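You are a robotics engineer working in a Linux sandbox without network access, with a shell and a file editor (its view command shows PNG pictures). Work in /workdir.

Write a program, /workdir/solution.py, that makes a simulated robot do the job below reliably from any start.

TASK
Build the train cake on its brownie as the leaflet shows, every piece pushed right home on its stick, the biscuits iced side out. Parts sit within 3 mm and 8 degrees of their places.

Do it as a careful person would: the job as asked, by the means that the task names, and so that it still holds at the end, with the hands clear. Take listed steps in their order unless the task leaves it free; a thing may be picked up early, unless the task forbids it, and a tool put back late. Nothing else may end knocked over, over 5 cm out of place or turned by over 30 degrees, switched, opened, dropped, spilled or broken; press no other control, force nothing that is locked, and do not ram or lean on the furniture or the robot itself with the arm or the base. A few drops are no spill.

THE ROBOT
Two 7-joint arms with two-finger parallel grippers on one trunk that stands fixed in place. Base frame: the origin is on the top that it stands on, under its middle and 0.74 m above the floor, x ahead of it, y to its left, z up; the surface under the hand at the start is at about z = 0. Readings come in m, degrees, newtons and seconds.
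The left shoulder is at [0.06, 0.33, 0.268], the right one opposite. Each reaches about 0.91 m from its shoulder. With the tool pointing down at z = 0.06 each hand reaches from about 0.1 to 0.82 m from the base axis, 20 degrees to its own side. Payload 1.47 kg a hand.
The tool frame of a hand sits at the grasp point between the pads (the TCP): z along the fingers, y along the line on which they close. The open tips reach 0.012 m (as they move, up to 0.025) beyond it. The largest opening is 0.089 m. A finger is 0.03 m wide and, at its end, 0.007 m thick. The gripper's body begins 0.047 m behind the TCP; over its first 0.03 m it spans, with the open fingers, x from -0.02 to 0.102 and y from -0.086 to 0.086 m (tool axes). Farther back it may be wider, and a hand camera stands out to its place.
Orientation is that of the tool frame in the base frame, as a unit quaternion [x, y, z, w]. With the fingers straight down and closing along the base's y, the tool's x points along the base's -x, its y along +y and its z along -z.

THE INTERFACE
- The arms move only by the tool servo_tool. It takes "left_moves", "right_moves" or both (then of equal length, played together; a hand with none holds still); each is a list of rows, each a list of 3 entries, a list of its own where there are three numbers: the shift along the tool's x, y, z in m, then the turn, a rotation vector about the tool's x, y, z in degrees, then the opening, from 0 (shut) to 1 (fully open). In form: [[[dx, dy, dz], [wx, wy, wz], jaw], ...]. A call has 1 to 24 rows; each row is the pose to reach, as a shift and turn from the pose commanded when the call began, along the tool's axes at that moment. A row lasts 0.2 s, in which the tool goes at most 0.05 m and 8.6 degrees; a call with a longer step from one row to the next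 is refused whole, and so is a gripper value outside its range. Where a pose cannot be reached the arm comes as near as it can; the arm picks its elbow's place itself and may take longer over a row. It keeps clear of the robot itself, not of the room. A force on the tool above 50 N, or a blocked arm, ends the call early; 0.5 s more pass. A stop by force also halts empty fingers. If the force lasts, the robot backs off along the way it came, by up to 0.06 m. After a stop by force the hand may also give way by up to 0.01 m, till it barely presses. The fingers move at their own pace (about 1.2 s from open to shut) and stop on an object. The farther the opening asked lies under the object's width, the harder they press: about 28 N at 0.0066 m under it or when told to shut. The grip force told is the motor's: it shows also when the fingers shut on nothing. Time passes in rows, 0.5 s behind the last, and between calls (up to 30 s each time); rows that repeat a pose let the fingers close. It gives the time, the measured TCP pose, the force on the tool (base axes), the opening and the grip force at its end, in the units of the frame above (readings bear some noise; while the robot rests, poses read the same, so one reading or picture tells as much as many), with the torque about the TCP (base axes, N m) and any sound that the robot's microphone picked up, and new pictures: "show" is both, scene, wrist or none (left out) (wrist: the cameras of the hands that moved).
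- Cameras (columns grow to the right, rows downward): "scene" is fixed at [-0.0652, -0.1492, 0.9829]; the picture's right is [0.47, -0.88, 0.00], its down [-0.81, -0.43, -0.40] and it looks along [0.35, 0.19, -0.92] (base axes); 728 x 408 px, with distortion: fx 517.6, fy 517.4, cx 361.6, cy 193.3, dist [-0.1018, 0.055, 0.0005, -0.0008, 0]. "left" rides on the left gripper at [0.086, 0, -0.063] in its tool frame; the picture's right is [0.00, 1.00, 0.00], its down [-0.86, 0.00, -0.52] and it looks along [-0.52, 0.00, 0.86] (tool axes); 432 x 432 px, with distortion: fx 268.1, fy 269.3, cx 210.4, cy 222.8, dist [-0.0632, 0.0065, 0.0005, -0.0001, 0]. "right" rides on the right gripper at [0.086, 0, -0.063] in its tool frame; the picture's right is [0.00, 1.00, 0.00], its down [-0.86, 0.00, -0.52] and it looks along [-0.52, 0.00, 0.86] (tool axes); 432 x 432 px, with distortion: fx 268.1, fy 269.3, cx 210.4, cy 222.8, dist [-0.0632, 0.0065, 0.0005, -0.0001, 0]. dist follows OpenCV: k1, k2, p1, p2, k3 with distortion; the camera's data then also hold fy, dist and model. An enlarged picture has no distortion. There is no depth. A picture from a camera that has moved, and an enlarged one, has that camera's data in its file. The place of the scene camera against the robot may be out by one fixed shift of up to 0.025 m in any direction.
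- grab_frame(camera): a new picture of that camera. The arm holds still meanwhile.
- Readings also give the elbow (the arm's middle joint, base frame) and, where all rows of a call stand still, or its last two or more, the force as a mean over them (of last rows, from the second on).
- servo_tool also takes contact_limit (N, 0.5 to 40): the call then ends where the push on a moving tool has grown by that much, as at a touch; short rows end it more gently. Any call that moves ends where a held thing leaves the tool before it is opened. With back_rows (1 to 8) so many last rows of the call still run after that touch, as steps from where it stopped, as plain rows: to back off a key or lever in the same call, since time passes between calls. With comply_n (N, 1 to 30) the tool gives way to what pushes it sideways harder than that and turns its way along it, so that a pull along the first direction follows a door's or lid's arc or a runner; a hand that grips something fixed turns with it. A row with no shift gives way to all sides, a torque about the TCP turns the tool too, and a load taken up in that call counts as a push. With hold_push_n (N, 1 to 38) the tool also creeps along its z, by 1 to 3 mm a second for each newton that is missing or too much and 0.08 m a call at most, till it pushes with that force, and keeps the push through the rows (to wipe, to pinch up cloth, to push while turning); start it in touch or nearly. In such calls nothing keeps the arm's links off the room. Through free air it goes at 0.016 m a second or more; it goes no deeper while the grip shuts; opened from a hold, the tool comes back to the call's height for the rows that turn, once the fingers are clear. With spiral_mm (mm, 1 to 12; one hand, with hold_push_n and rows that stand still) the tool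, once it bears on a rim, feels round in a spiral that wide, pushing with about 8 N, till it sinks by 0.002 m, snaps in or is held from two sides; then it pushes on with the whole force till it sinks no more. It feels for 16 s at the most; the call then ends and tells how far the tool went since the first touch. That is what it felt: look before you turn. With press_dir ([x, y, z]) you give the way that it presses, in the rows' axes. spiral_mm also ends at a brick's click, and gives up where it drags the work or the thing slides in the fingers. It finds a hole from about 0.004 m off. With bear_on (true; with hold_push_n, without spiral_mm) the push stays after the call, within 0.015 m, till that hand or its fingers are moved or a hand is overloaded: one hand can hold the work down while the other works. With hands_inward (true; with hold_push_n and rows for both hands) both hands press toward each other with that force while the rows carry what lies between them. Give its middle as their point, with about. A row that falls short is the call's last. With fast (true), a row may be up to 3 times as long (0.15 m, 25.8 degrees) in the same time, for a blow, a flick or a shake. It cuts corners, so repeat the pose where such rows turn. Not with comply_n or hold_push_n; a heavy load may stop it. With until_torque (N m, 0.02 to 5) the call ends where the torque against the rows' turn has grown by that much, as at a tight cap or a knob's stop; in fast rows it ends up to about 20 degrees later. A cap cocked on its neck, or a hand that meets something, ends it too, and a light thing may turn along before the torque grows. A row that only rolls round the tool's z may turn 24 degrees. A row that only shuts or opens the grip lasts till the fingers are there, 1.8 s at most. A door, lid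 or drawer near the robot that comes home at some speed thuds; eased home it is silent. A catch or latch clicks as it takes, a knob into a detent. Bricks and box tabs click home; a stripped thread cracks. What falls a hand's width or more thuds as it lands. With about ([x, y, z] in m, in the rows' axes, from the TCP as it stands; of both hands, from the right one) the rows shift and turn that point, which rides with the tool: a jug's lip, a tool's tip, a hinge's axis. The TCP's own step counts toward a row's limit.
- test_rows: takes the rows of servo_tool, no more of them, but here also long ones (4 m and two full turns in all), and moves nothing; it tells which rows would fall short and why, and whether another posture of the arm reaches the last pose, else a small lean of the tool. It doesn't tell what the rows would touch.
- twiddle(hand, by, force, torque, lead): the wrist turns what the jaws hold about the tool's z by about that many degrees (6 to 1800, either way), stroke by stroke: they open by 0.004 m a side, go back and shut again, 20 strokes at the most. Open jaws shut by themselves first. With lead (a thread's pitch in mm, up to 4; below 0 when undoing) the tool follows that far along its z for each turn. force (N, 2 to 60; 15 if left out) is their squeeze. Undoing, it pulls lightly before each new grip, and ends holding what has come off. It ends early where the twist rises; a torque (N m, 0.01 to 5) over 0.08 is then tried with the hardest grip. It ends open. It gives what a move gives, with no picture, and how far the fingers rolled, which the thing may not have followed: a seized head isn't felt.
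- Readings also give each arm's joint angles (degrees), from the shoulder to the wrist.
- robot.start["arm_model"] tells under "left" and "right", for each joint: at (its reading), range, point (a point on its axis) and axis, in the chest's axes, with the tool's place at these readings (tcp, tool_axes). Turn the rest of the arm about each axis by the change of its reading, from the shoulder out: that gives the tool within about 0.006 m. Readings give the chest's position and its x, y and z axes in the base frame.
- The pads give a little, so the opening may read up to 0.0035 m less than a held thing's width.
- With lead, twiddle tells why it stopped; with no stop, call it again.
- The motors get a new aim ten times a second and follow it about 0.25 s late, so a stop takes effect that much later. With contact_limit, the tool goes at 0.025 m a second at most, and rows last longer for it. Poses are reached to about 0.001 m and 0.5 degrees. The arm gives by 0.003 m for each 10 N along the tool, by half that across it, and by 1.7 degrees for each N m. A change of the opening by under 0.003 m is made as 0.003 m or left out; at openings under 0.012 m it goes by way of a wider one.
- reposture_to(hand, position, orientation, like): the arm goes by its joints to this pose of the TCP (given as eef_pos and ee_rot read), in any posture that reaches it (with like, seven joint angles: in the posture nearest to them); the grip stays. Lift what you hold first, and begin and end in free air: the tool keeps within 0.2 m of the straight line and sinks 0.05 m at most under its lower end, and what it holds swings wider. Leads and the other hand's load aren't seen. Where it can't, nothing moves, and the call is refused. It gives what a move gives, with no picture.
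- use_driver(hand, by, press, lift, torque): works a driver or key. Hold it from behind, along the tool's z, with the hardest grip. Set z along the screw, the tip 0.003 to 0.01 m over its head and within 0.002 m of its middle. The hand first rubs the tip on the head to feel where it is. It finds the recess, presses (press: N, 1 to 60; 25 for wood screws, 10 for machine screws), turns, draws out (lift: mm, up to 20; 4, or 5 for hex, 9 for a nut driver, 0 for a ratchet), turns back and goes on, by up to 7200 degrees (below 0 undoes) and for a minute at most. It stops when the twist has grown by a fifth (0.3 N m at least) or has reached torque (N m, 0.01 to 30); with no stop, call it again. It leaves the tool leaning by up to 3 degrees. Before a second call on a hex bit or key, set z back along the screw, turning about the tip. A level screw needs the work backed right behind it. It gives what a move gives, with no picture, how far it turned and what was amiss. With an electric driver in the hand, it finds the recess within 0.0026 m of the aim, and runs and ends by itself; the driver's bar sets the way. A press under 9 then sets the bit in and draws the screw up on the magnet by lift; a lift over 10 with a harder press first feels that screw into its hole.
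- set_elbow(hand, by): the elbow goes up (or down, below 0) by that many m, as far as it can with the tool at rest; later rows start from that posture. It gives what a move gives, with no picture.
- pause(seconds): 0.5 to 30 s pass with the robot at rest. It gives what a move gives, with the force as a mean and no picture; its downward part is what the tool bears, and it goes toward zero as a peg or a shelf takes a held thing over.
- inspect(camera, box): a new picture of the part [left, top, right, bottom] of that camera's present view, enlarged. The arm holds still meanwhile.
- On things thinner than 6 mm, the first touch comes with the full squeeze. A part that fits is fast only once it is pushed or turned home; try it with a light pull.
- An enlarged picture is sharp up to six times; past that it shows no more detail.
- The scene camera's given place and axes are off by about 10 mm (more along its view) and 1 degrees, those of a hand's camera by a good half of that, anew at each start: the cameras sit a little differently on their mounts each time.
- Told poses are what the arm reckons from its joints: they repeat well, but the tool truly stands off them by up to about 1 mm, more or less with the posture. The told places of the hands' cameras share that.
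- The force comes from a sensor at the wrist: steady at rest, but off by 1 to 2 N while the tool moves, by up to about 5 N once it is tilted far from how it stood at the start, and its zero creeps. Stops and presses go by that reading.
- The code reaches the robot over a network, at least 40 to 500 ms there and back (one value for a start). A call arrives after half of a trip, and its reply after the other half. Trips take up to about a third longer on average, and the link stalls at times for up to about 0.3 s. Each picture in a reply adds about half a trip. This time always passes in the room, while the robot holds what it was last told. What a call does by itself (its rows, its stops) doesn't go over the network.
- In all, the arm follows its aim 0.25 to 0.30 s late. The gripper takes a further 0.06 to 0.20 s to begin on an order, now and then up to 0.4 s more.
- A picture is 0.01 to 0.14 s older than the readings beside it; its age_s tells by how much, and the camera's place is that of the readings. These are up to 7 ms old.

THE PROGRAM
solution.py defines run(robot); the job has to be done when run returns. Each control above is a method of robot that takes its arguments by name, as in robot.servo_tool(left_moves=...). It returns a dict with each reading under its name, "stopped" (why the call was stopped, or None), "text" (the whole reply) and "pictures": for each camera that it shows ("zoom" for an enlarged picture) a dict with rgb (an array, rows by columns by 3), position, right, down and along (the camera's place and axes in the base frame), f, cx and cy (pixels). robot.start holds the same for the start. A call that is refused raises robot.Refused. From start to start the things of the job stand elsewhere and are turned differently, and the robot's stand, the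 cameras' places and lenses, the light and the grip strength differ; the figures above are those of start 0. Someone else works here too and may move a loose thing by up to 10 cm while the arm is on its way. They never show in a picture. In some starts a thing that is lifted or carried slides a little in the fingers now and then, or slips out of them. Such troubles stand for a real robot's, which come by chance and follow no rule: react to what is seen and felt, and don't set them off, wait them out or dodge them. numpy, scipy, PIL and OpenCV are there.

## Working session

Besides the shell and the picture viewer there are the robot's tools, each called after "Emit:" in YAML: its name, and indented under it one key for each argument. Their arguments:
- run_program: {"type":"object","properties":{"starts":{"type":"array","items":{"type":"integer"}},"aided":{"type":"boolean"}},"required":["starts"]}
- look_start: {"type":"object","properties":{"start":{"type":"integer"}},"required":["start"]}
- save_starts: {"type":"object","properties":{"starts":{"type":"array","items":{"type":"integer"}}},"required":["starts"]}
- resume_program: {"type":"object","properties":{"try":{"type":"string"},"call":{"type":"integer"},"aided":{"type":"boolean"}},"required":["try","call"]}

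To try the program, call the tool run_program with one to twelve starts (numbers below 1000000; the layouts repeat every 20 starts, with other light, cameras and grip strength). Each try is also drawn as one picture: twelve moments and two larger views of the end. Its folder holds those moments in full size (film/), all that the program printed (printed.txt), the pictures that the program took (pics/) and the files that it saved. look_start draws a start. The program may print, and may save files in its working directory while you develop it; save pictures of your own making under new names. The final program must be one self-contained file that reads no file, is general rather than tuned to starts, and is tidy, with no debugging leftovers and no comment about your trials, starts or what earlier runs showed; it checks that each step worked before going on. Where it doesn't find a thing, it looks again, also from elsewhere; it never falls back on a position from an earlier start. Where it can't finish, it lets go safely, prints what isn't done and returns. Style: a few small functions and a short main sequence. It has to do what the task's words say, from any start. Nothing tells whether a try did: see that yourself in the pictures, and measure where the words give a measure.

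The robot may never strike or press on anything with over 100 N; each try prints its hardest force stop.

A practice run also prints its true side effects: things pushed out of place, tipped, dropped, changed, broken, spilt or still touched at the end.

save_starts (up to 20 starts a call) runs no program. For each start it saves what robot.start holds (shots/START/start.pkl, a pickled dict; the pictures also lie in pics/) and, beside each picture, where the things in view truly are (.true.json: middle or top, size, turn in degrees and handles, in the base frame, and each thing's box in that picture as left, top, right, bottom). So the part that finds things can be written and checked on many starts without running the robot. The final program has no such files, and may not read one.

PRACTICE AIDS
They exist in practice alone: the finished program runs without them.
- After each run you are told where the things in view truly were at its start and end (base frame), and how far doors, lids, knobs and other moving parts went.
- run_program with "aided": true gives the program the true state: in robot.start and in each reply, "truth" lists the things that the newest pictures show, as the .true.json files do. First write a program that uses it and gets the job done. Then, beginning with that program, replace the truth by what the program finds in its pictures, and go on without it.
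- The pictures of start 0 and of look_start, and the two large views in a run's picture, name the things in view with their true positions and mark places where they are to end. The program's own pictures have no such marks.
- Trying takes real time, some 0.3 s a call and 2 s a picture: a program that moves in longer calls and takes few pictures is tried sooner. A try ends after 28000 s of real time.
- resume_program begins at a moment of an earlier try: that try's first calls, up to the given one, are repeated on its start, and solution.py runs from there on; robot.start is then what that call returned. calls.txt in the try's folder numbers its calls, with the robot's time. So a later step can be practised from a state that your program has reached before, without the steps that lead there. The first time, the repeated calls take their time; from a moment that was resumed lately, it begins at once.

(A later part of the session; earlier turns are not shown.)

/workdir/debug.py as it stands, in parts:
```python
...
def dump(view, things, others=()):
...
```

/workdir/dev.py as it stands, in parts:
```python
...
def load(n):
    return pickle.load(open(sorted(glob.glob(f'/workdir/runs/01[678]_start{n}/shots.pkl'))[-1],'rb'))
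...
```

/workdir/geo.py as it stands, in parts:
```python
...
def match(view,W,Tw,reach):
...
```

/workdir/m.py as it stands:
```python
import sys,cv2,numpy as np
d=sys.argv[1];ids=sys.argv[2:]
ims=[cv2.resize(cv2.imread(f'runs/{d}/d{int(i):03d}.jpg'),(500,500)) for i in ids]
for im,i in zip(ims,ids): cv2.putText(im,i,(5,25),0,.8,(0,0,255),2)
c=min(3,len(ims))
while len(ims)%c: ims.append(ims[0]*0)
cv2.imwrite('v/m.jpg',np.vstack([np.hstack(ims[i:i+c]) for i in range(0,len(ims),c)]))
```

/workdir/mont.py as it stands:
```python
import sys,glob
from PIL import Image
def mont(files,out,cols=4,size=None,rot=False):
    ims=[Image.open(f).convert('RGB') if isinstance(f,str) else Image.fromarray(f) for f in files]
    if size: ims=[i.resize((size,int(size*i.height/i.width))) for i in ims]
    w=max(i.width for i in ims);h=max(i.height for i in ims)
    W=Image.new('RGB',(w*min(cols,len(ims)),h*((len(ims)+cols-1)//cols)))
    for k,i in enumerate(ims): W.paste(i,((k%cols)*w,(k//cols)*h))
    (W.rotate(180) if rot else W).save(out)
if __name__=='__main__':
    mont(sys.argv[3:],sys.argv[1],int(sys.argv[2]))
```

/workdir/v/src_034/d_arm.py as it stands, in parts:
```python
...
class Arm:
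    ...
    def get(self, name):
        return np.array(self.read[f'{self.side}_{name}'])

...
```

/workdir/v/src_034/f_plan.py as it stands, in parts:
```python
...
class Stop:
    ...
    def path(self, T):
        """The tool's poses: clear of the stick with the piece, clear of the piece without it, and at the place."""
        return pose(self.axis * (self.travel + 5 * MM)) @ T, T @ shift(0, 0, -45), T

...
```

```bash
cd /workdir; awk '/===== dome/{f=1} f' runs/034_start49/log.txt | grep -v 'flips' | cut -c1-180 | head -130
```

```text
1351 ===== dome 741.50 943.20
1361   recheck gumdrop 0.74 @[360.3 -133.7 28.0] d<[0.3 0.2 -0.4] [0.0 -2.3 0.4]>
1361   confirm brownie 0.63 @[263.2 17.7 68.6] d<[-0.2 -0.9 0.3] [-0.1 -0.0 -0.1]>
1361   confirm gumdrop 0.88 @[359.8 -133.1 27.1] d<[-0.5 0.7 -0.8] [0.4 -0.1 0.0]>
1365 plan right 5.38 grasp 1.66 strain [0.9 1.1] crowd [0.0 1.7] checks 555 <[362.6 -135.9 57.7] az -46 lean 21 to -45> <[270.0 16.9 133.8] az -9 lean 22 to -8>
1371   confirm gumdrop 1.00 @[360.4 -133.7 27.6] d<[0.1 0.1 -0.3] [0.1 0.1 -0.0]>
1373   confirm gumdrop 0.83 @[360.3 -133.6 27.7] d<[-0.0 0.1 -0.3] [0.2 -0.0 0.0]>
     (d093)
1378   grip 3 21.60 5.70
1382   in hand 0.77 12 @[5.6 -0.3 32.5] d<[-2.3 -0.4 3.1] [-1.3 -2.3 0.5]> 4.80
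     (d094)
1383 plan right 1.22 grasp 0 strain [0.9] crowd [0.3] checks 17 <[272.0 15.3 136.6] az -8 lean 20 to -13>
1389   confirm brownie 0.91 @[263.7 18.2 68.3] d<[0.3 -0.4 0.0] [-0.1 0.0 0.0]>
1391   in hand 0.93 1 @[6.8 -0.3 31.8] d<[1.1 -0.1 -0.7] [-1.3 3.5 0.6]> 6.10
     (d095)
1392   base 0.89 @[231.1 22.7 79.9] d<[-0.7 0.3 1.4] [-0.1 0.1 -0.2]>
     (d096)
1396   in hand 0.96 1 @[6.8 -0.6 31.8] d<[0.1 -0.2 -0.0] [-0.3 1.2 0.1]> 5.40
     (d097)
1397   base 0.62 @[231.0 22.8 80.0] d<[-0.1 0.2 0.1] [0.0 0.0 0.1]>
     (d098)
1400     out 22 push 0.20 side [-0.2 0.3 0.0] g 5.10 [0.1 0.2 -0.4]
1402     out 19 push 0.40 side [-0.0 -0.1 0.0] g 5.50 [-0.3 -0.1 -0.0]
1404     out 16 push 0.20 side [-0.3 -0.3 0.0] g 5.80 [-0.2 0.1 -0.0]
1407     out 14 push 0.10 side [-0.3 -0.1 0.0] g 5.50 [-0.0 0.1 0.1]
1407   felt to 14
1408   in hand 0.97 12 @[0.7 -0.6 33.4] d<[-5.9 -0.1 1.6] [0.0 -26.5 -0.0]> 5.50
     (d099)
1411 plan right 0.23 grasp 0 strain [0.2] crowd [0.0] checks 8 <[264.2 15.2 138.9] az 2 lean 4 to -113>
1416   in hand 0.81 1 @[1.2 -0.6 33.3] d<[0.6 0.0 -0.2] [0.4 1.1 -0.0]> 5.50
     (d100)
1416   base 0.96 @[231.7 22.6 81.0] d<[0.7 -0.2 1.0] [0.0 0.2 0.1]>
     (d101)
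1420   in hand 0.87 1 @[2.1 -0.6 33.2] d<[0.9 -0.0 -0.1] [0.3 2.8 -0.0]> 5.20
     (d102)
1421   base 0.81 @[232.5 22.7 80.8] d<[0.8 0.0 -0.2] [0.8 -0.7 0.2]>
     (d103)
1425     out 22 push 0.40 side [0.1 0.0 0.0] g 5.10 [0.3 0.4 -0.1]
1427     out 19 push 0.40 side [-0.2 -0.2 -0.0] g 5.50 [-0.6 0.2 -0.1]
1428     out 16 push 0.30 side [0.1 0.0 0.0] g 5.50 [0.3 -0.6 0.0]
1431     out 14 push 0.90 side [-0.1 0.0 -0.0] g 5.80 [0.2 -0.3 0.7]
1431   felt to 14
1432   in hand 0.86 1 @[2.0 -0.7 32.6] d<[-0.2 -0.0 -0.6] [0.3 1.6 -0.0]> 5.80
     (d104)
1442     out 11 push 1.80 side [-0.4 -0.1 -0.0] g 6.80 [-0.0 -0.0 0.4]
1446     out 8 push 1.30 side [-0.3 -0.2 -0.0] g 7.50 [-0.1 0.0 0.5]
1451     out 5 push 0.40 side [-0.3 -0.2 -0.0] g 7.10 [0.2 -0.0 -0.1]
1454     out 3 push 1.70 side [-0.8 0.0 -0.0] g 7.40 [0.1 -0.0 0.6]
1458     out 1.50 push 1.90 side [-0.8 -0.1 -0.0] g 7.20 [0.1 -0.0 -0.1]
1461     out 0.00 push 2.61 side [-1.1 -0.4 -0.0] g 7.10 [0.2 0.1 0.2]
1461   felt to 0.00
1468   base 0.91 @[232.6 22.8 81.3] d<[0.1 0.2 0.5] [-1.0 -0.2 0.0]>
     (d105)
1469   seated dome 0.85 2 <[-0.3 0.3 7.1] [-0.0 -1.0 0.0]>
     (d106)
1485   base 0.92 @[231.4 23.5 81.4] d<[-1.2 0.6 0.1] [0.6 0.3 0.0]>
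     (d107)
1485   seated dome 0.50 5 <[-1.5 1.0 3.1] [-2.4 -4.7 -0.0]>
     (d108)
1491 plan left 4.51 grasp 2.71 strain [1.1] crowd [0.7] checks 892 <[265.7 18.4 138.3] az -13 lean 22 to -13>
1496   confirm gumdrop 0.69 @[263.3 18.3 111.5] d<[-2.6 -0.1 1.2] [0.3 -0.4 -0.0]>
1497   confirm gumdrop 0.62 @[264.6 18.3 111.1] d<[-1.3 -0.2 0.8] [0.1 -0.2 -0.0]>
     (d109)
1505   grip 3 22.40 10.00
1511     out 1.60 push 0.70 side [0.1 0.0 0.0] g 9.20 [0.5 0.2 0.6]
1516     out 0.10 push 1.70 side [-0.1 0.5 0.0] g 8.00 [0.4 0.3 0.1]
1521     out -1.40 push 0.60 side [-0.4 -0.1 -0.0] g 7.50 [0.8 -0.0 0.9]
1526     out -2.90 push 2.80 side [-1.1 0.3 0.0] g 7.30 [0.8 0.2 1.1]
1532     out -3 push 1.50 side [-0.4 0.1 0.0] g 6.80 [0.4 -0.4 0.0]
1532   felt to -3
1536   base 0.84 @[231.6 23.3 81.8] d<[0.2 -0.2 0.4] [0.1 -0.0 -0.2]>
     (d110)
1537   seated dome 0.82 2 <[-0.0 0.6 4.7] [-1.5 0.1 -0.0]>
     (d111)
1547   base 0.94 @[231.3 23.4 81.4] d<[-0.3 0.1 -0.4] [0.1 0.0 -0.0]>
     (d112)
1547   seated dome 0.47 5 <[-2.5 1.5 3.4] [-4.5 -8.0 -0.0]>
     (d113)
1552 plan left 4.48 grasp 2.71 strain [1.1] crowd [0.7] checks 881 <[265.6 17.9 138.3] az -4 lean 22 to -5>
1556   confirm gumdrop 0.87 @[262.9 20.3 111.9] d<[-2.9 2.2 1.4] [-0.8 -0.2 0.0]>
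1558   confirm gumdrop 0.79 @[264.6 19.9 111.5] d<[-1.2 1.8 1.0] [-0.4 -0.1 -0.0]>
     (d114)
1564   grip 3 21.90 7.30
1569     out 1.87 push 2.00 side [-0.4 0.2 0.0] g 7.70 [0.5 -0.5 1.2]
1573     out 0.37 push 2.20 side [-0.2 0.4 0.0] g 6.70 [0.6 -0.4 0.8]
1579     out -1.13 push 1.20 side [0.0 0.4 0.0] g 6.90 [0.3 -0.0 0.9]
1583     out -2.63 push 1.30 side [0.2 0.3 0.0] g 6.30 [0.7 -0.2 0.7]
1588     out -3 push 2.00 side [-0.1 0.6 0.0] g 5.90 [0.7 -0.3 1.3]
1588   felt to -3
1593   base 0.78 @[231.4 23.2 81.9] d<[0.1 -0.1 0.5] [0.2 0.0 0.3]>
     (d115)
1594   seated dome 0.77 2 <[0.1 1.9 4.2] [-5.2 0.3 -0.0]>
     (d116)
1603   base 0.94 @[231.5 23.1 81.6] d<[0.1 -0.2 -0.3] [-0.4 0.0 -0.1]>
     (d117)
1603   seated dome 0.49 5 <[-1.8 1.9 3.0] [-7.0 -6.7 0.0]>
     (d118)
1607 plan left 4.54 grasp 2.71 strain [1.1] crowd [0.8] checks 893 <[265.9 17.9 138.5] az 0 lean 22 to -0>
1612   confirm gumdrop 0.91 @[263.3 21.5 111.7] d<[-2.7 3.5 1.3] [-0.6 -0.2 0.0]>
1613   confirm gumdrop 0.85 @[265.0 21.1 111.3] d<[-1.0 3.1 1.0] [-0.5 -0.1 0.0]>
     (d119)
1621   grip 3 21.90 7.60
1628     out 1.48 push -0.30 side [-0.2 -0.1 -0.0] g 7.60 [-0.0 -0.3 0.1]
1632     out -0.02 push -0.30 side [0.1 -0.1 -0.0] g 7.90 [0.5 -0.4 0.1]
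1636     out -1.52 push 1.80 side [-0.0 0.6 0.0] g 7.30 [0.3 -0.4 -0.0]
1640     out -3 push 1.00 side [-0.2 0.2 0.0] g 7.20 [0.4 -0.4 1.1]
1640   felt to -3
1645   base 0.80 @[231.6 23.1 81.9] d<[0.1 0.0 0.3] [-0.3 0.0 0.3]>
     (d120)
1646   seated dome 0.73 5 <[0.2 2.1 3.6] [-6.2 0.6 0.0]>
     (d121)
1655   base 0.90 @[231.2 23.2 81.6] d<[-0.4 0.1 -0.3] [0.6 -0.1 0.1]>
     (d122)
1655   seated dome 0.49 5 <[-1.2 3.0 3.1] [-8.3 -2.8 0.0]>
     (d123)
1660 plan left 4.50 grasp 2.71 strain [1.1] crowd [0.7] checks 884 <[265.6 17.9 138.5] az -1 lean 22 to -3>
1664   confirm gumdrop 0.88 @[263.3 21.8 111.6] d<[-2.5 3.7 1.2] [-0.5 -0.2 -0.0]>
1666   confirm gumdrop 0.79 @[265.0 21.6 111.2] d<[-0.8 3.4 0.7] [-0.4 -0.0 0.0]>
     (d124)
1672   grip 3 21.90 6.30
1679     out 1.56 push 1.99 side [-0.1 0.7 0.0] g 6.60 [0.5 -0.3 0.5]
1683     out 0.06 push 0.90 side [0.1 0.3 0.0] g 6.40 [0.6 -0.1 -0.0]
1688     out -1.44 push 1.39 side [0.2 0.9 0.0] g 6.00 [-0.1 -0.7 0.2]
1692     out -2.94 push 1.70 side [0.7 0.4 0.0] g 5.50 [0.2 0.2 0.6]
1696     out -3 push 1.20 side [0.5 0.3 0.0] g 5.50 [0.0 0.2 0.4]
1696   felt to -3
1701   base 0.82 @[231.7 23.0 82.0] d<[0.5 -0.2 0.4] [1.6 -0.2 -0.0]>
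     (d125)
1701   seated dome 0.40 5 <[-0.0 0.1 12.1] [0.0 0.1 -0.0]>
     (d126)
```

```bash
cd /workdir; python m.py 034_start49 98 99 104 106 108 109 111 113 114
```

```text
(no output)
```

View /workdir/v/m.jpg

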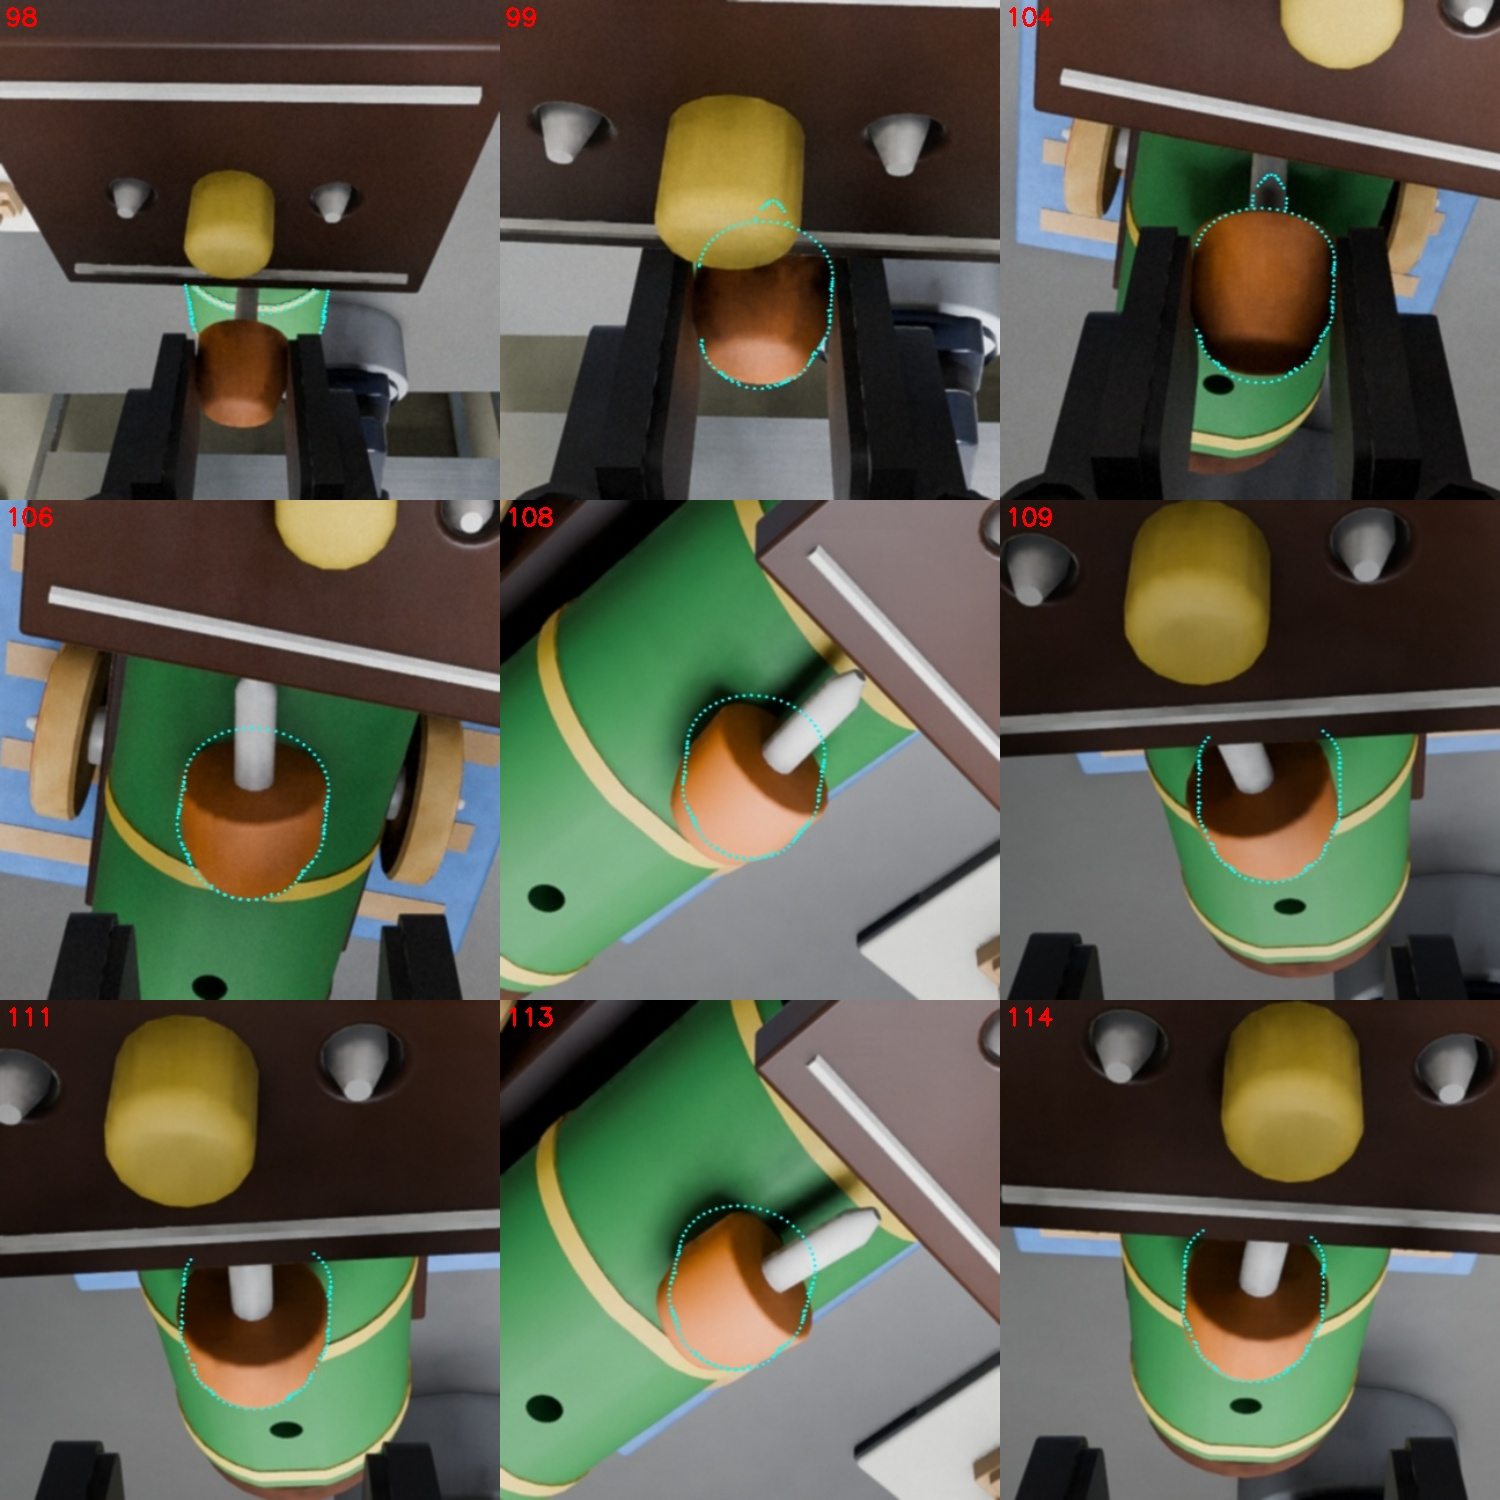

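```bash
cd /workdir; awk '/===== dome/{f=1} f' runs/034_start34/log.txt | grep -v 'flips' | grep -v '    out' | cut -c1-170 | head -70
```

```text
1384 ===== dome 986.00 939.50
1398   recheck gumdrop 0.81 @[387.0 -213.8 20.7] d<[9.7 5.8 0.7] [5.5 2.5 -82.0]>
1398   confirm brownie 0.84 @[268.8 20.7 71.5] d<[-1.7 -0.0 1.1] [0.4 -0.2 0.1]>
1398   confirm gumdrop 0.73 @[387.0 -214.1 20.9] d<[-0.0 -0.4 0.2] [-0.5 0.1 1.3]>
1400 no plan 2 440
1404 plan right 11.49 grasp 2.06 strain [3.8 4.1] crowd [0.3 1.3] checks 360 <[382.5 -230.6 41.9] az 75 lean 47 to -105> <[271.2 42.6 137.6] az 92 lean 45 to 92>
1408   confirm gumdrop 0.86 @[386.9 -215.3 20.6] d<[-0.1 -1.5 -0.1] [-0.3 0.1 0.1]>
1410   confirm gumdrop 0.79 @[386.9 -215.5 20.6] d<[-0.2 -1.7 -0.1] [-0.4 0.1 0.2]>
     (d083)
1414   grip 3 21.10 5.50
1418   in hand 0.68 12 @[-3.9 -0.1 31.3] d<[-0.5 -0.1 3.8] [0.3 -4.0 -0.2]> 5.60
     (d084)
1419 no plan 1 23
1420 plan right 3.52 grasp 0 strain [3.3] crowd [0.2] checks 16 <[265.2 43.2 142.2] az 107 lean 41 to 107>
1427   confirm brownie 0.78 @[268.9 23.0 69.3] d<[-2.1 1.3 -1.1] [-0.5 0.3 0.0]>
1430   in hand 0.47 12 @[-5.0 -0.2 32.7] d<[-1.0 -0.1 1.3] [-0.5 -6.3 0.5]> 5.00
     (d085)
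1431   base 0.96 @[236.1 22.9 81.2] d<[-1.0 2.2 -2.0] [-2.4 0.2 -0.1]>
     (d086)
1435   in hand 0.65 12 @[-7.3 -0.5 32.1] d<[-2.0 -0.3 -0.7] [-0.7 -38.3 0.2]> 4.90
     (d087)
1436   base 0.96 @[236.1 22.8 81.4] d<[0.1 -0.1 0.2] [-1.1 0.0 -0.0]>
     (d088)
1445   felt to 14
1446   in hand 0.85 11 @[-3.1 -0.5 31.4] d<[3.9 -0.1 -0.6] [0.9 41.7 -0.5]> 5.20
     (d089)
1448 no plan 1 23
1449 plan right 2.95 grasp 0 strain [2.8] crowd [0.2] checks 11 <[250.9 34.2 141.4] az 164 lean 39 to 157>
1455   in hand 0.82 9 @[-1.1 -0.8 30.3] d<[1.8 -0.3 -1.0] [0.1 14.1 -0.1]> 5.40
     (d090)
1456   base 0.87 @[235.7 22.6 81.7] d<[-0.5 -0.2 0.3] [1.5 0.0 -0.0]>
     (d091)
1456 no plan 1 23
1457 plan right 6.24 grasp 0 strain [5.7] crowd [0.6] checks 23 <[268.7 49.0 136.3] az 97 lean 54 to 96>
1463   in hand 0.60 12 @[-4.8 -0.7 32.6] d<[-3.6 0.1 2.2] [0.4 -16.0 -0.4]> 5.10
     (d092)
1467   base 0.94 @[236.3 23.6 81.1] d<[0.6 1.0 -0.6] [-2.0 0.1 -0.1]>
     (d093)
1467 plan right 7.79 grasp 0 strain [3.7] crowd [4.0] checks 24 <[268.9 4.1 131.6] az -95 lean 32 to -94>
1470 TROUBLE stopped in row 4 (right hand): the held thing left the tool; the commanded pose is now the measured one
1475   recheck gumdrop 0.00 @[269.9 20.4 15.0] d<[0.0 0.0 0.0] [0.0 0.0 0.0]>
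1496   search gumdrop 0.72 @[245.7 -56.7 14.9]
1511   recheck gumdrop 0.77 @[244.8 -57.4 14.7] d<[-0.9 -0.6 -0.2] [-1.1 -0.2 0.5]>
1511   confirm brownie 0.89 @[269.6 21.9 70.1] d<[-1.0 -0.5 -0.4] [-1.0 -0.1 0.2]>
1511   confirm gumdrop 0.93 @[244.6 -57.4 14.7] d<[-0.2 -0.0 -0.0] [-0.0 -0.1 0.3]>
1512 no plan 2 261
1515 plan right 14.90 grasp 2.06 strain [6.2 4.4] crowd [1.0 1.3] checks 247 <[247.9 -79.3 30.9] az 98 lean 62 to -82> <[269.7 5.6 136.6] az -95 lean 41 to -95>
1518   confirm gumdrop 0.97 @[245.4 -58.6 14.5] d<[0.6 -1.2 -0.2] [-1.3 -0.2 0.1]>
1521   confirm gumdrop 0.98 @[245.5 -59.0 14.8] d<[0.7 -1.6 0.1] [0.2 0.0 -0.0]>
     (d094)
1525   grip 3 21.10 5.80
1528   in hand 0.91 1 @[-3.8 -0.8 27.3] d<[0.2 -0.8 0.4] [1.4 0.8 -1.5]> 5.30
     (d095)
1528 no plan 1 23
1529 plan right 5.61 grasp 0 strain [4.6] crowd [1.0] checks 23 <[269.3 5.1 136.3] az -97 lean 42 to -93>
1541   in hand 0.65 12 @[-4.1 -0.5 27.7] d<[-0.3 0.3 0.4] [0.6 2.2 -0.6]> 5.60
     (d096)
1541   base 0.97 @[237.0 20.8 81.7] d<[0.7 -2.7 0.6] [5.7 -0.1 0.1]>
     (d097)
1542 no plan 1 23
1542 plan right 7.12 grasp 0 strain [4.3] crowd [2.8] checks 23 <[270.1 42.6 135.6] az 91 lean 46 to 96>
1552   in hand 0.60 12 @[-1.0 -0.6 25.2] d<[3.0 -0.2 -2.5] [-0.6 -2.1 0.7]> 6.10
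     (d098)
1553   base 0.96 @[236.2 23.4 81.3] d<[-0.8 2.5 -0.4] [-4.6 0.2 -0.1]>
     (d099)
1557   in hand 0.64 12 @[-3.9 -0.9 28.4] d<[-2.8 -0.2 3.2] [-0.3 -0.3 0.3]> 5.90
     (d100)
1558   base 0.94 @[236.4 23.6 81.1] d<[0.2 0.2 -0.2] [0.9 0.1 -0.0]>
     (d101)
1576   felt to 14
```

```bash
cd /workdir; python m.py 034_start48 89 91 92 97 101 102
```

```text
(no output)
```

View /workdir/v/m.jpg

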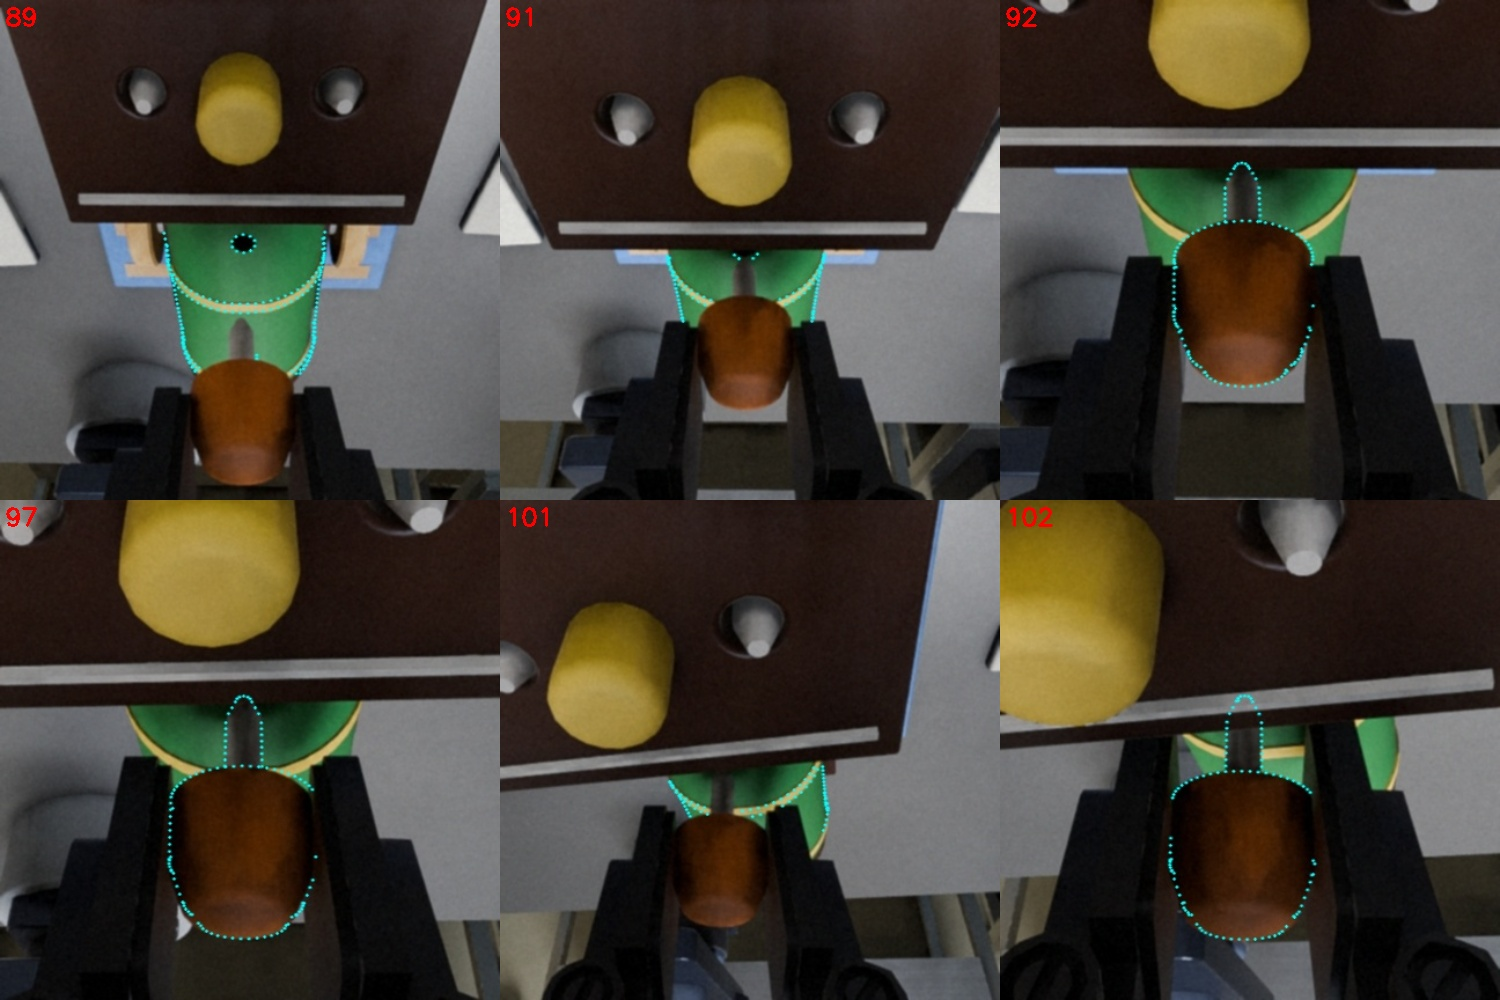

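```bash
cd /workdir; python m.py 034_start34 84 85 87 88 89 90 92 96 100
```

```text
(no output)
```

View /workdir/v/m.jpg

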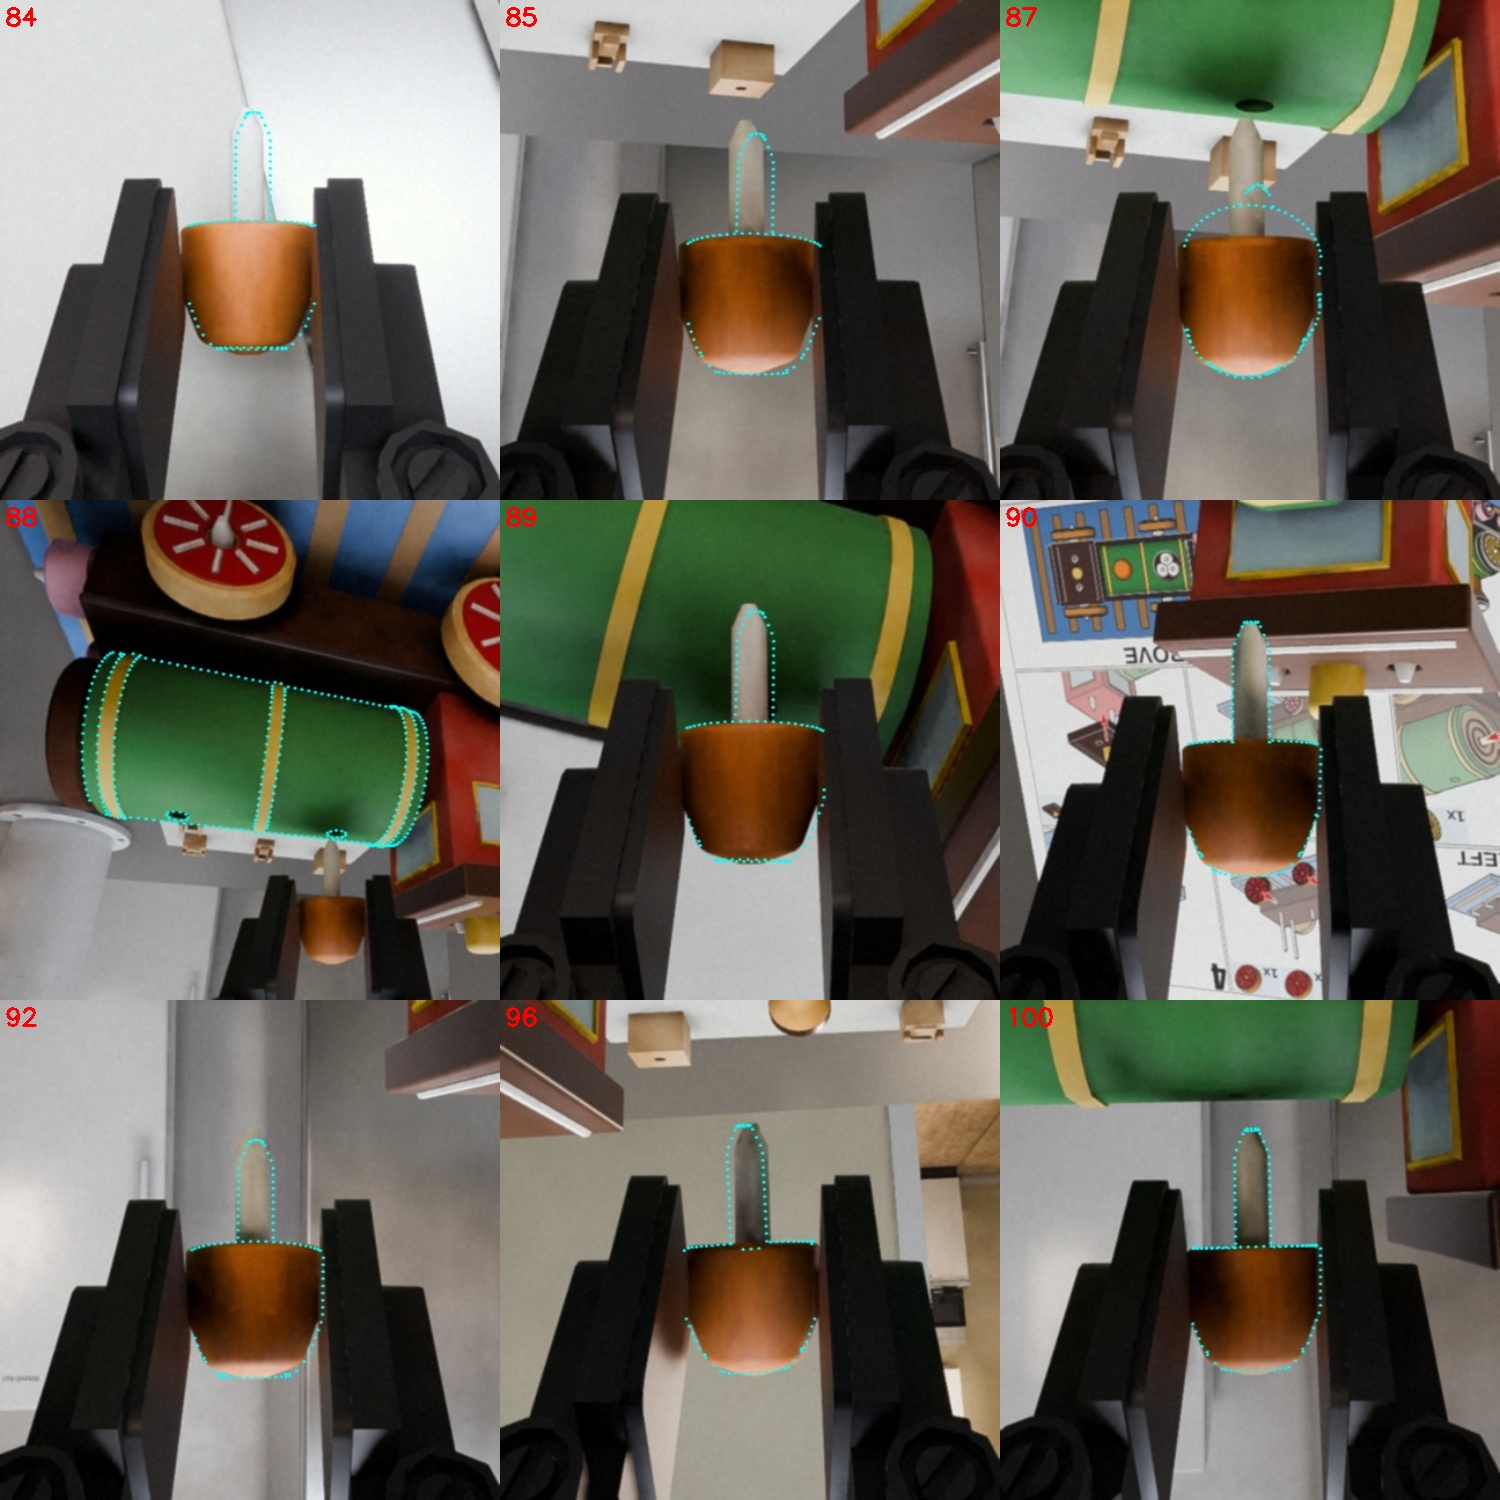

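```bash
cd /workdir; cat rp.py; cat dev.py | head -40; ls runs | tr '\n' ' '; ls runs/034_start34/pics | wc -l; du -sh runs
```

```text
"""views from a run's pics folder"""
from dev import *
import os,re
def pic(f):
    d=json.load(open(f[:-4]+'.json'));d['rgb']=cv2.imread(f)[...,::-1].copy();return d
class Run:
    def __init__(s,run):
        s.dir=f'/workdir/runs/{run}';s.n=int(run.split('start')[1]);s.files=sorted(glob.glob(s.dir+'/pics/*.png'),key=lambda f:int(os.path.basename(f).split('_')[0]))
        st=pickle.load(open(f'/workdir/shots/{s.n%20}/start.pkl','rb'))
        class R: start=st
        s.mount={k:Arm(R,k).mount for k in('left','right')}
        f=s.dir+'/eyes.pkl'
        if os.path.exists(f): s.eye,s.bal=pickle.load(open(f,'rb'));return
        s.eye,s.bal={},{};C=[t for t in true_things(s.n) if t.kind is CHASSIS][0]
        for side in s.mount:
            fs=[x for x in s.files if x.endswith(side+'.png')][1:6];s.bal[side]=white_balance(pic(fs[0]));s.eye[side]=np.eye(4)
            V=[s.view(x,side) for x in fs]
            c,q=fit(C,V,[],(20,20,2,.5,.5,10),(10,8,8,6,5,4,3,2,1.5,1,.7),calibrate=True);s.eye[side]=inv(V[0].told)@V[0].T;print(side,q,s.eye[side][:3,3]*1e3)
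        pickle.dump((s.eye,s.bal),open(f,'wb'))
    def view(s,f,side,w=.0888):
        p=pic(f);T=camera_pose(p)@inv(s.mount[side]);v=View(p,s.eye[side],s.bal[side],[Thing(hand_shape(w),T)]);v.tool=T;v.name=os.path.basename(f);return v
    def zooms(s,point,far=.3):
        """zoom pictures centred on a point"""
        out=[]
        for f in s.files:
            if 'zoom' in f:
                p=json.load(open(f[:-4]+'.json'));x=apply(inv(camera_pose(p)),point)
                if 0<x[2]<far and np.hypot(p['cx']+p['f']*x[0]/x[2]-216,p['cy']+p['f']*x[1]/x[2]-216)<70 and p['f']/x[2]>4500: out.append(f)
        return out
import pickle,json,glob,time,sys
from mont import mont
exec(''.join(open(f).read() for f in sorted(glob.glob('/workdir/src/*.py'))))
note=lambda *a,**k:None
np.set_printoptions(precision=2,suppress=True,linewidth=200)
def truth(n):
    out={}
    for f in glob.glob(f'/workdir/shots/{n%20}/pics/*.true.json'):
        for t in json.load(open(f))['things']: out[(t['name'],tuple(t['centre']))]=t
    return list(out.values())
def true_things(n):
    out=[]
    for t in truth(n):
        c,Y,nm=np.array(t['centre']),turn(EZ,t['yaw']-90),t['name']
        P=pose(c)@Y
        if 'chassis' in nm: out.append(Thing(CHASSIS.shape,P@shift(0,0,-69),CHASSIS))
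        for key,k in(('large',LARGE),('small',SMALL),('ring',RING),('chocolate biscuit',BISCUIT)):
            if nm.startswith(key): out.append(Thing(k.shape,P@turn(EY,90),k))
        if 'boiler' in nm: out.append(Thing(BOILER.shape,P@shift(-8,0,-.5),BOILER))
        if 'cab' in nm: out.append(Thing(CAB.shape,P@shift(0,0,-34),CAB))
        if 'roof' in nm: out.append(Thing(ROOF.shape,P@shift(0,0,-11),ROOF))
        if 'gum' in nm: out.append(Thing(GUMDROP.shape,P@turn(EY,-t['tilt']),GUMDROP))
        if 'funnel' in nm: out.append(Thing(FUNNEL.shape,P@turn(EY,t['tilt'])@shift(0,0,-10),FUNNEL))
        if 'board' in nm: out.append(Thing(board_shape(1 if 'first' in nm else -1),P@turn(EZ,180)@shift(0,0,-16)))
        if 'leaflet' in nm: out.append(Thing(leaflet_shape(),P@turn(EZ,180)@shift(-96.5,0,-133)@turn(EY,-60),LEAFLET))
    return out
def overlay(view,things,scale=2,others=None):
    im=cv2.resize(np.clip((view.tone/16)**2-6,0,255).astype(np.uint8),None,fx=scale,fy=scale,interpolation=cv2.INTER_CUBIC)
    for t in things:
        P=visible_edges(t,view,[o for o in (things if others is None else others) if o is not t])[0]
        for u,v in (view.project(P)+.5)*scale-.5: cv2.circle(im,(int(u*16),int(v*16)),int(7*scale),(0,255,255),-1,cv2.LINE_AA,4)
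    return im
def show(name,T): print(name,T[:3,3]*1e3,Rotation.from_matrix(T[:3,:3]).as_euler('xyz',degrees=True))
def load(n):
    return pickle.load(open(sorted(glob.glob(f'/workdir/runs/01[678]_start{n}/shots.pkl'))[-1],'rb'))
def calibrated(n):
    import os
    f=f'/workdir/v/cal{n}.pkl';S=load(n);C=[t for t in true_things(n) if t.kind is CHASSIS][0]
    eyes=pickle.load(open(f,'rb')) if os.path.exists(f) else {}
    out={}
002_start0 003_start0 004_start0 005_start0 006_start0 007_start0 008_start0 009_start0 010_start0 011_start0 012_start0 013_start0 014_start0 015_start0 016_start0 017_start0 017_start3 017_start6 018_start20 018_start21 018_start22 018_start23 018_start24 018_start25 018_start26 018_start27 018_start28 018_start29 019_start0 020_start0 021_start0 022_start0 023_start0 024_start1 024_start10 024_start2 024_start3 024_start4 024_start5 024_start6 024_start7 024_start8 024_start9 025_start11 025_start12 025_start13 025_start14 025_start15 025_start16 025_start17 025_start18 025_start19 025_start45 025_start46 025_start49 026_start45 026_start8 027_start8 028_start8 029_start8 030_start1 030_start10 030_start3 030_start8 031_start8 032_start8 033_start8 034_start31 034_start32 034_start33 034_start34 034_start35 034_start36 034_start37 034_start38 034_start39 034_start46 034_start48 034_start49 620
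2.5G	runs
```

```bash
cd /workdir; export OMP_NUM_THREADS=1 OPENBLAS_NUM_THREADS=1
cat > ih.py <<'E'
"""collect in-hand views of gumdrop/funnel"""
from rp import *
out=[]
for d in sorted(glob.glob('runs/0[23]*_start*')):
    if not os.path.exists(d+'/dumps.pkl') or d[5:8] in('027','028','029','031','032','033'): continue
    D=pickle.load(open(d+'/dumps.pkl','rb'));L=open(d+'/log.txt').read().split('\n')
    J=[(f,json.load(open(f))) for f in sorted(glob.glob(d+'/pics/*zoom.json'),key=lambda f:int(os.path.basename(f).split('_')[0]))]
    k=0;seq=0;n0=len(out)
    for i,l in enumerate(L):
        if '  grip' in l: seq+=1
        m=re.match(r'\s+\(d(\d+)\)',l)
        if not m: continue
        n=int(m[1]);x=D.get(n)
        if x is None or 'eye' not in x: continue
        hit=[j for j in range(k,len(J)) if abs(J[j][1]['f']-x['f'])<.01 and np.abs(np.array(J[j][1]['position'])-x['told'][:3,3]).max()<1e-6]
        if not hit: continue
        k=hit[0]
        if 'in hand' in L[i-1] and x['things'][0][0] in('gumdrop','funnel'):
            out.append(dict(run=d[5:],n=n,seq=seq,file=J[k][0][:-5]+'.png',line=L[i-1],prev=L[i-2],**x))
    print(d,len(out)-n0)
pickle.dump(out,open('v/ih.pkl','wb'))
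E
python ih.py
```

```text
runs/025_start11 0
runs/025_start12 0
runs/025_start13 0
runs/025_start14 0
runs/025_start15 0
runs/025_start16 0
runs/025_start17 0
runs/025_start18 0
runs/025_start19 0
runs/025_start45 0
runs/025_start46 0
runs/025_start49 0
runs/026_start45 8
runs/026_start8 5
runs/030_start1 0
runs/030_start10 0
runs/030_start3 0
runs/030_start8 0
runs/034_start31 17
runs/034_start32 8
runs/034_start33 8
runs/034_start34 28
runs/034_start35 8
runs/034_start36 9
runs/034_start37 13
runs/034_start38 8
runs/034_start39 14
runs/034_start46 9
runs/034_start48 15
runs/034_start49 11
```

```bash
cd /workdir; export OMP_NUM_THREADS=1 OPENBLAS_NUM_THREADS=1; python - <<'E'
import pickle
D=pickle.load(open('runs/025_start14/dumps.pkl','rb'));print(len(D),D[5].keys())
E
grep -n 'in hand' runs/025_start14/log.txt | tail -3; ls runs/025_start14 | grep -v jpg; ls runs/025_start14/pics | head -5
```

```text
35: 382   in hand 0.91 1 @[8.2 -0.5 12.5] d<[-0.2 -0.5 -0.1] [0.0 0.1 0.2]> 18.60
39: 396   in hand 0.91 1 @[7.0 0.2 12.5] d<[-1.2 0.7 -0.0] [0.0 0.1 0.0]> 18.10
calls.txt
dumps.pkl
eyes.pkl
film
film.png
log.txt
pics
printed.txt
solution.py
000_left.json
000_left.png
000_right.json
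000_right.png
000_scene.jsonTraceback (most recent call last):
  File "<stdin>", line 2, in <module>
KeyError: 5
```

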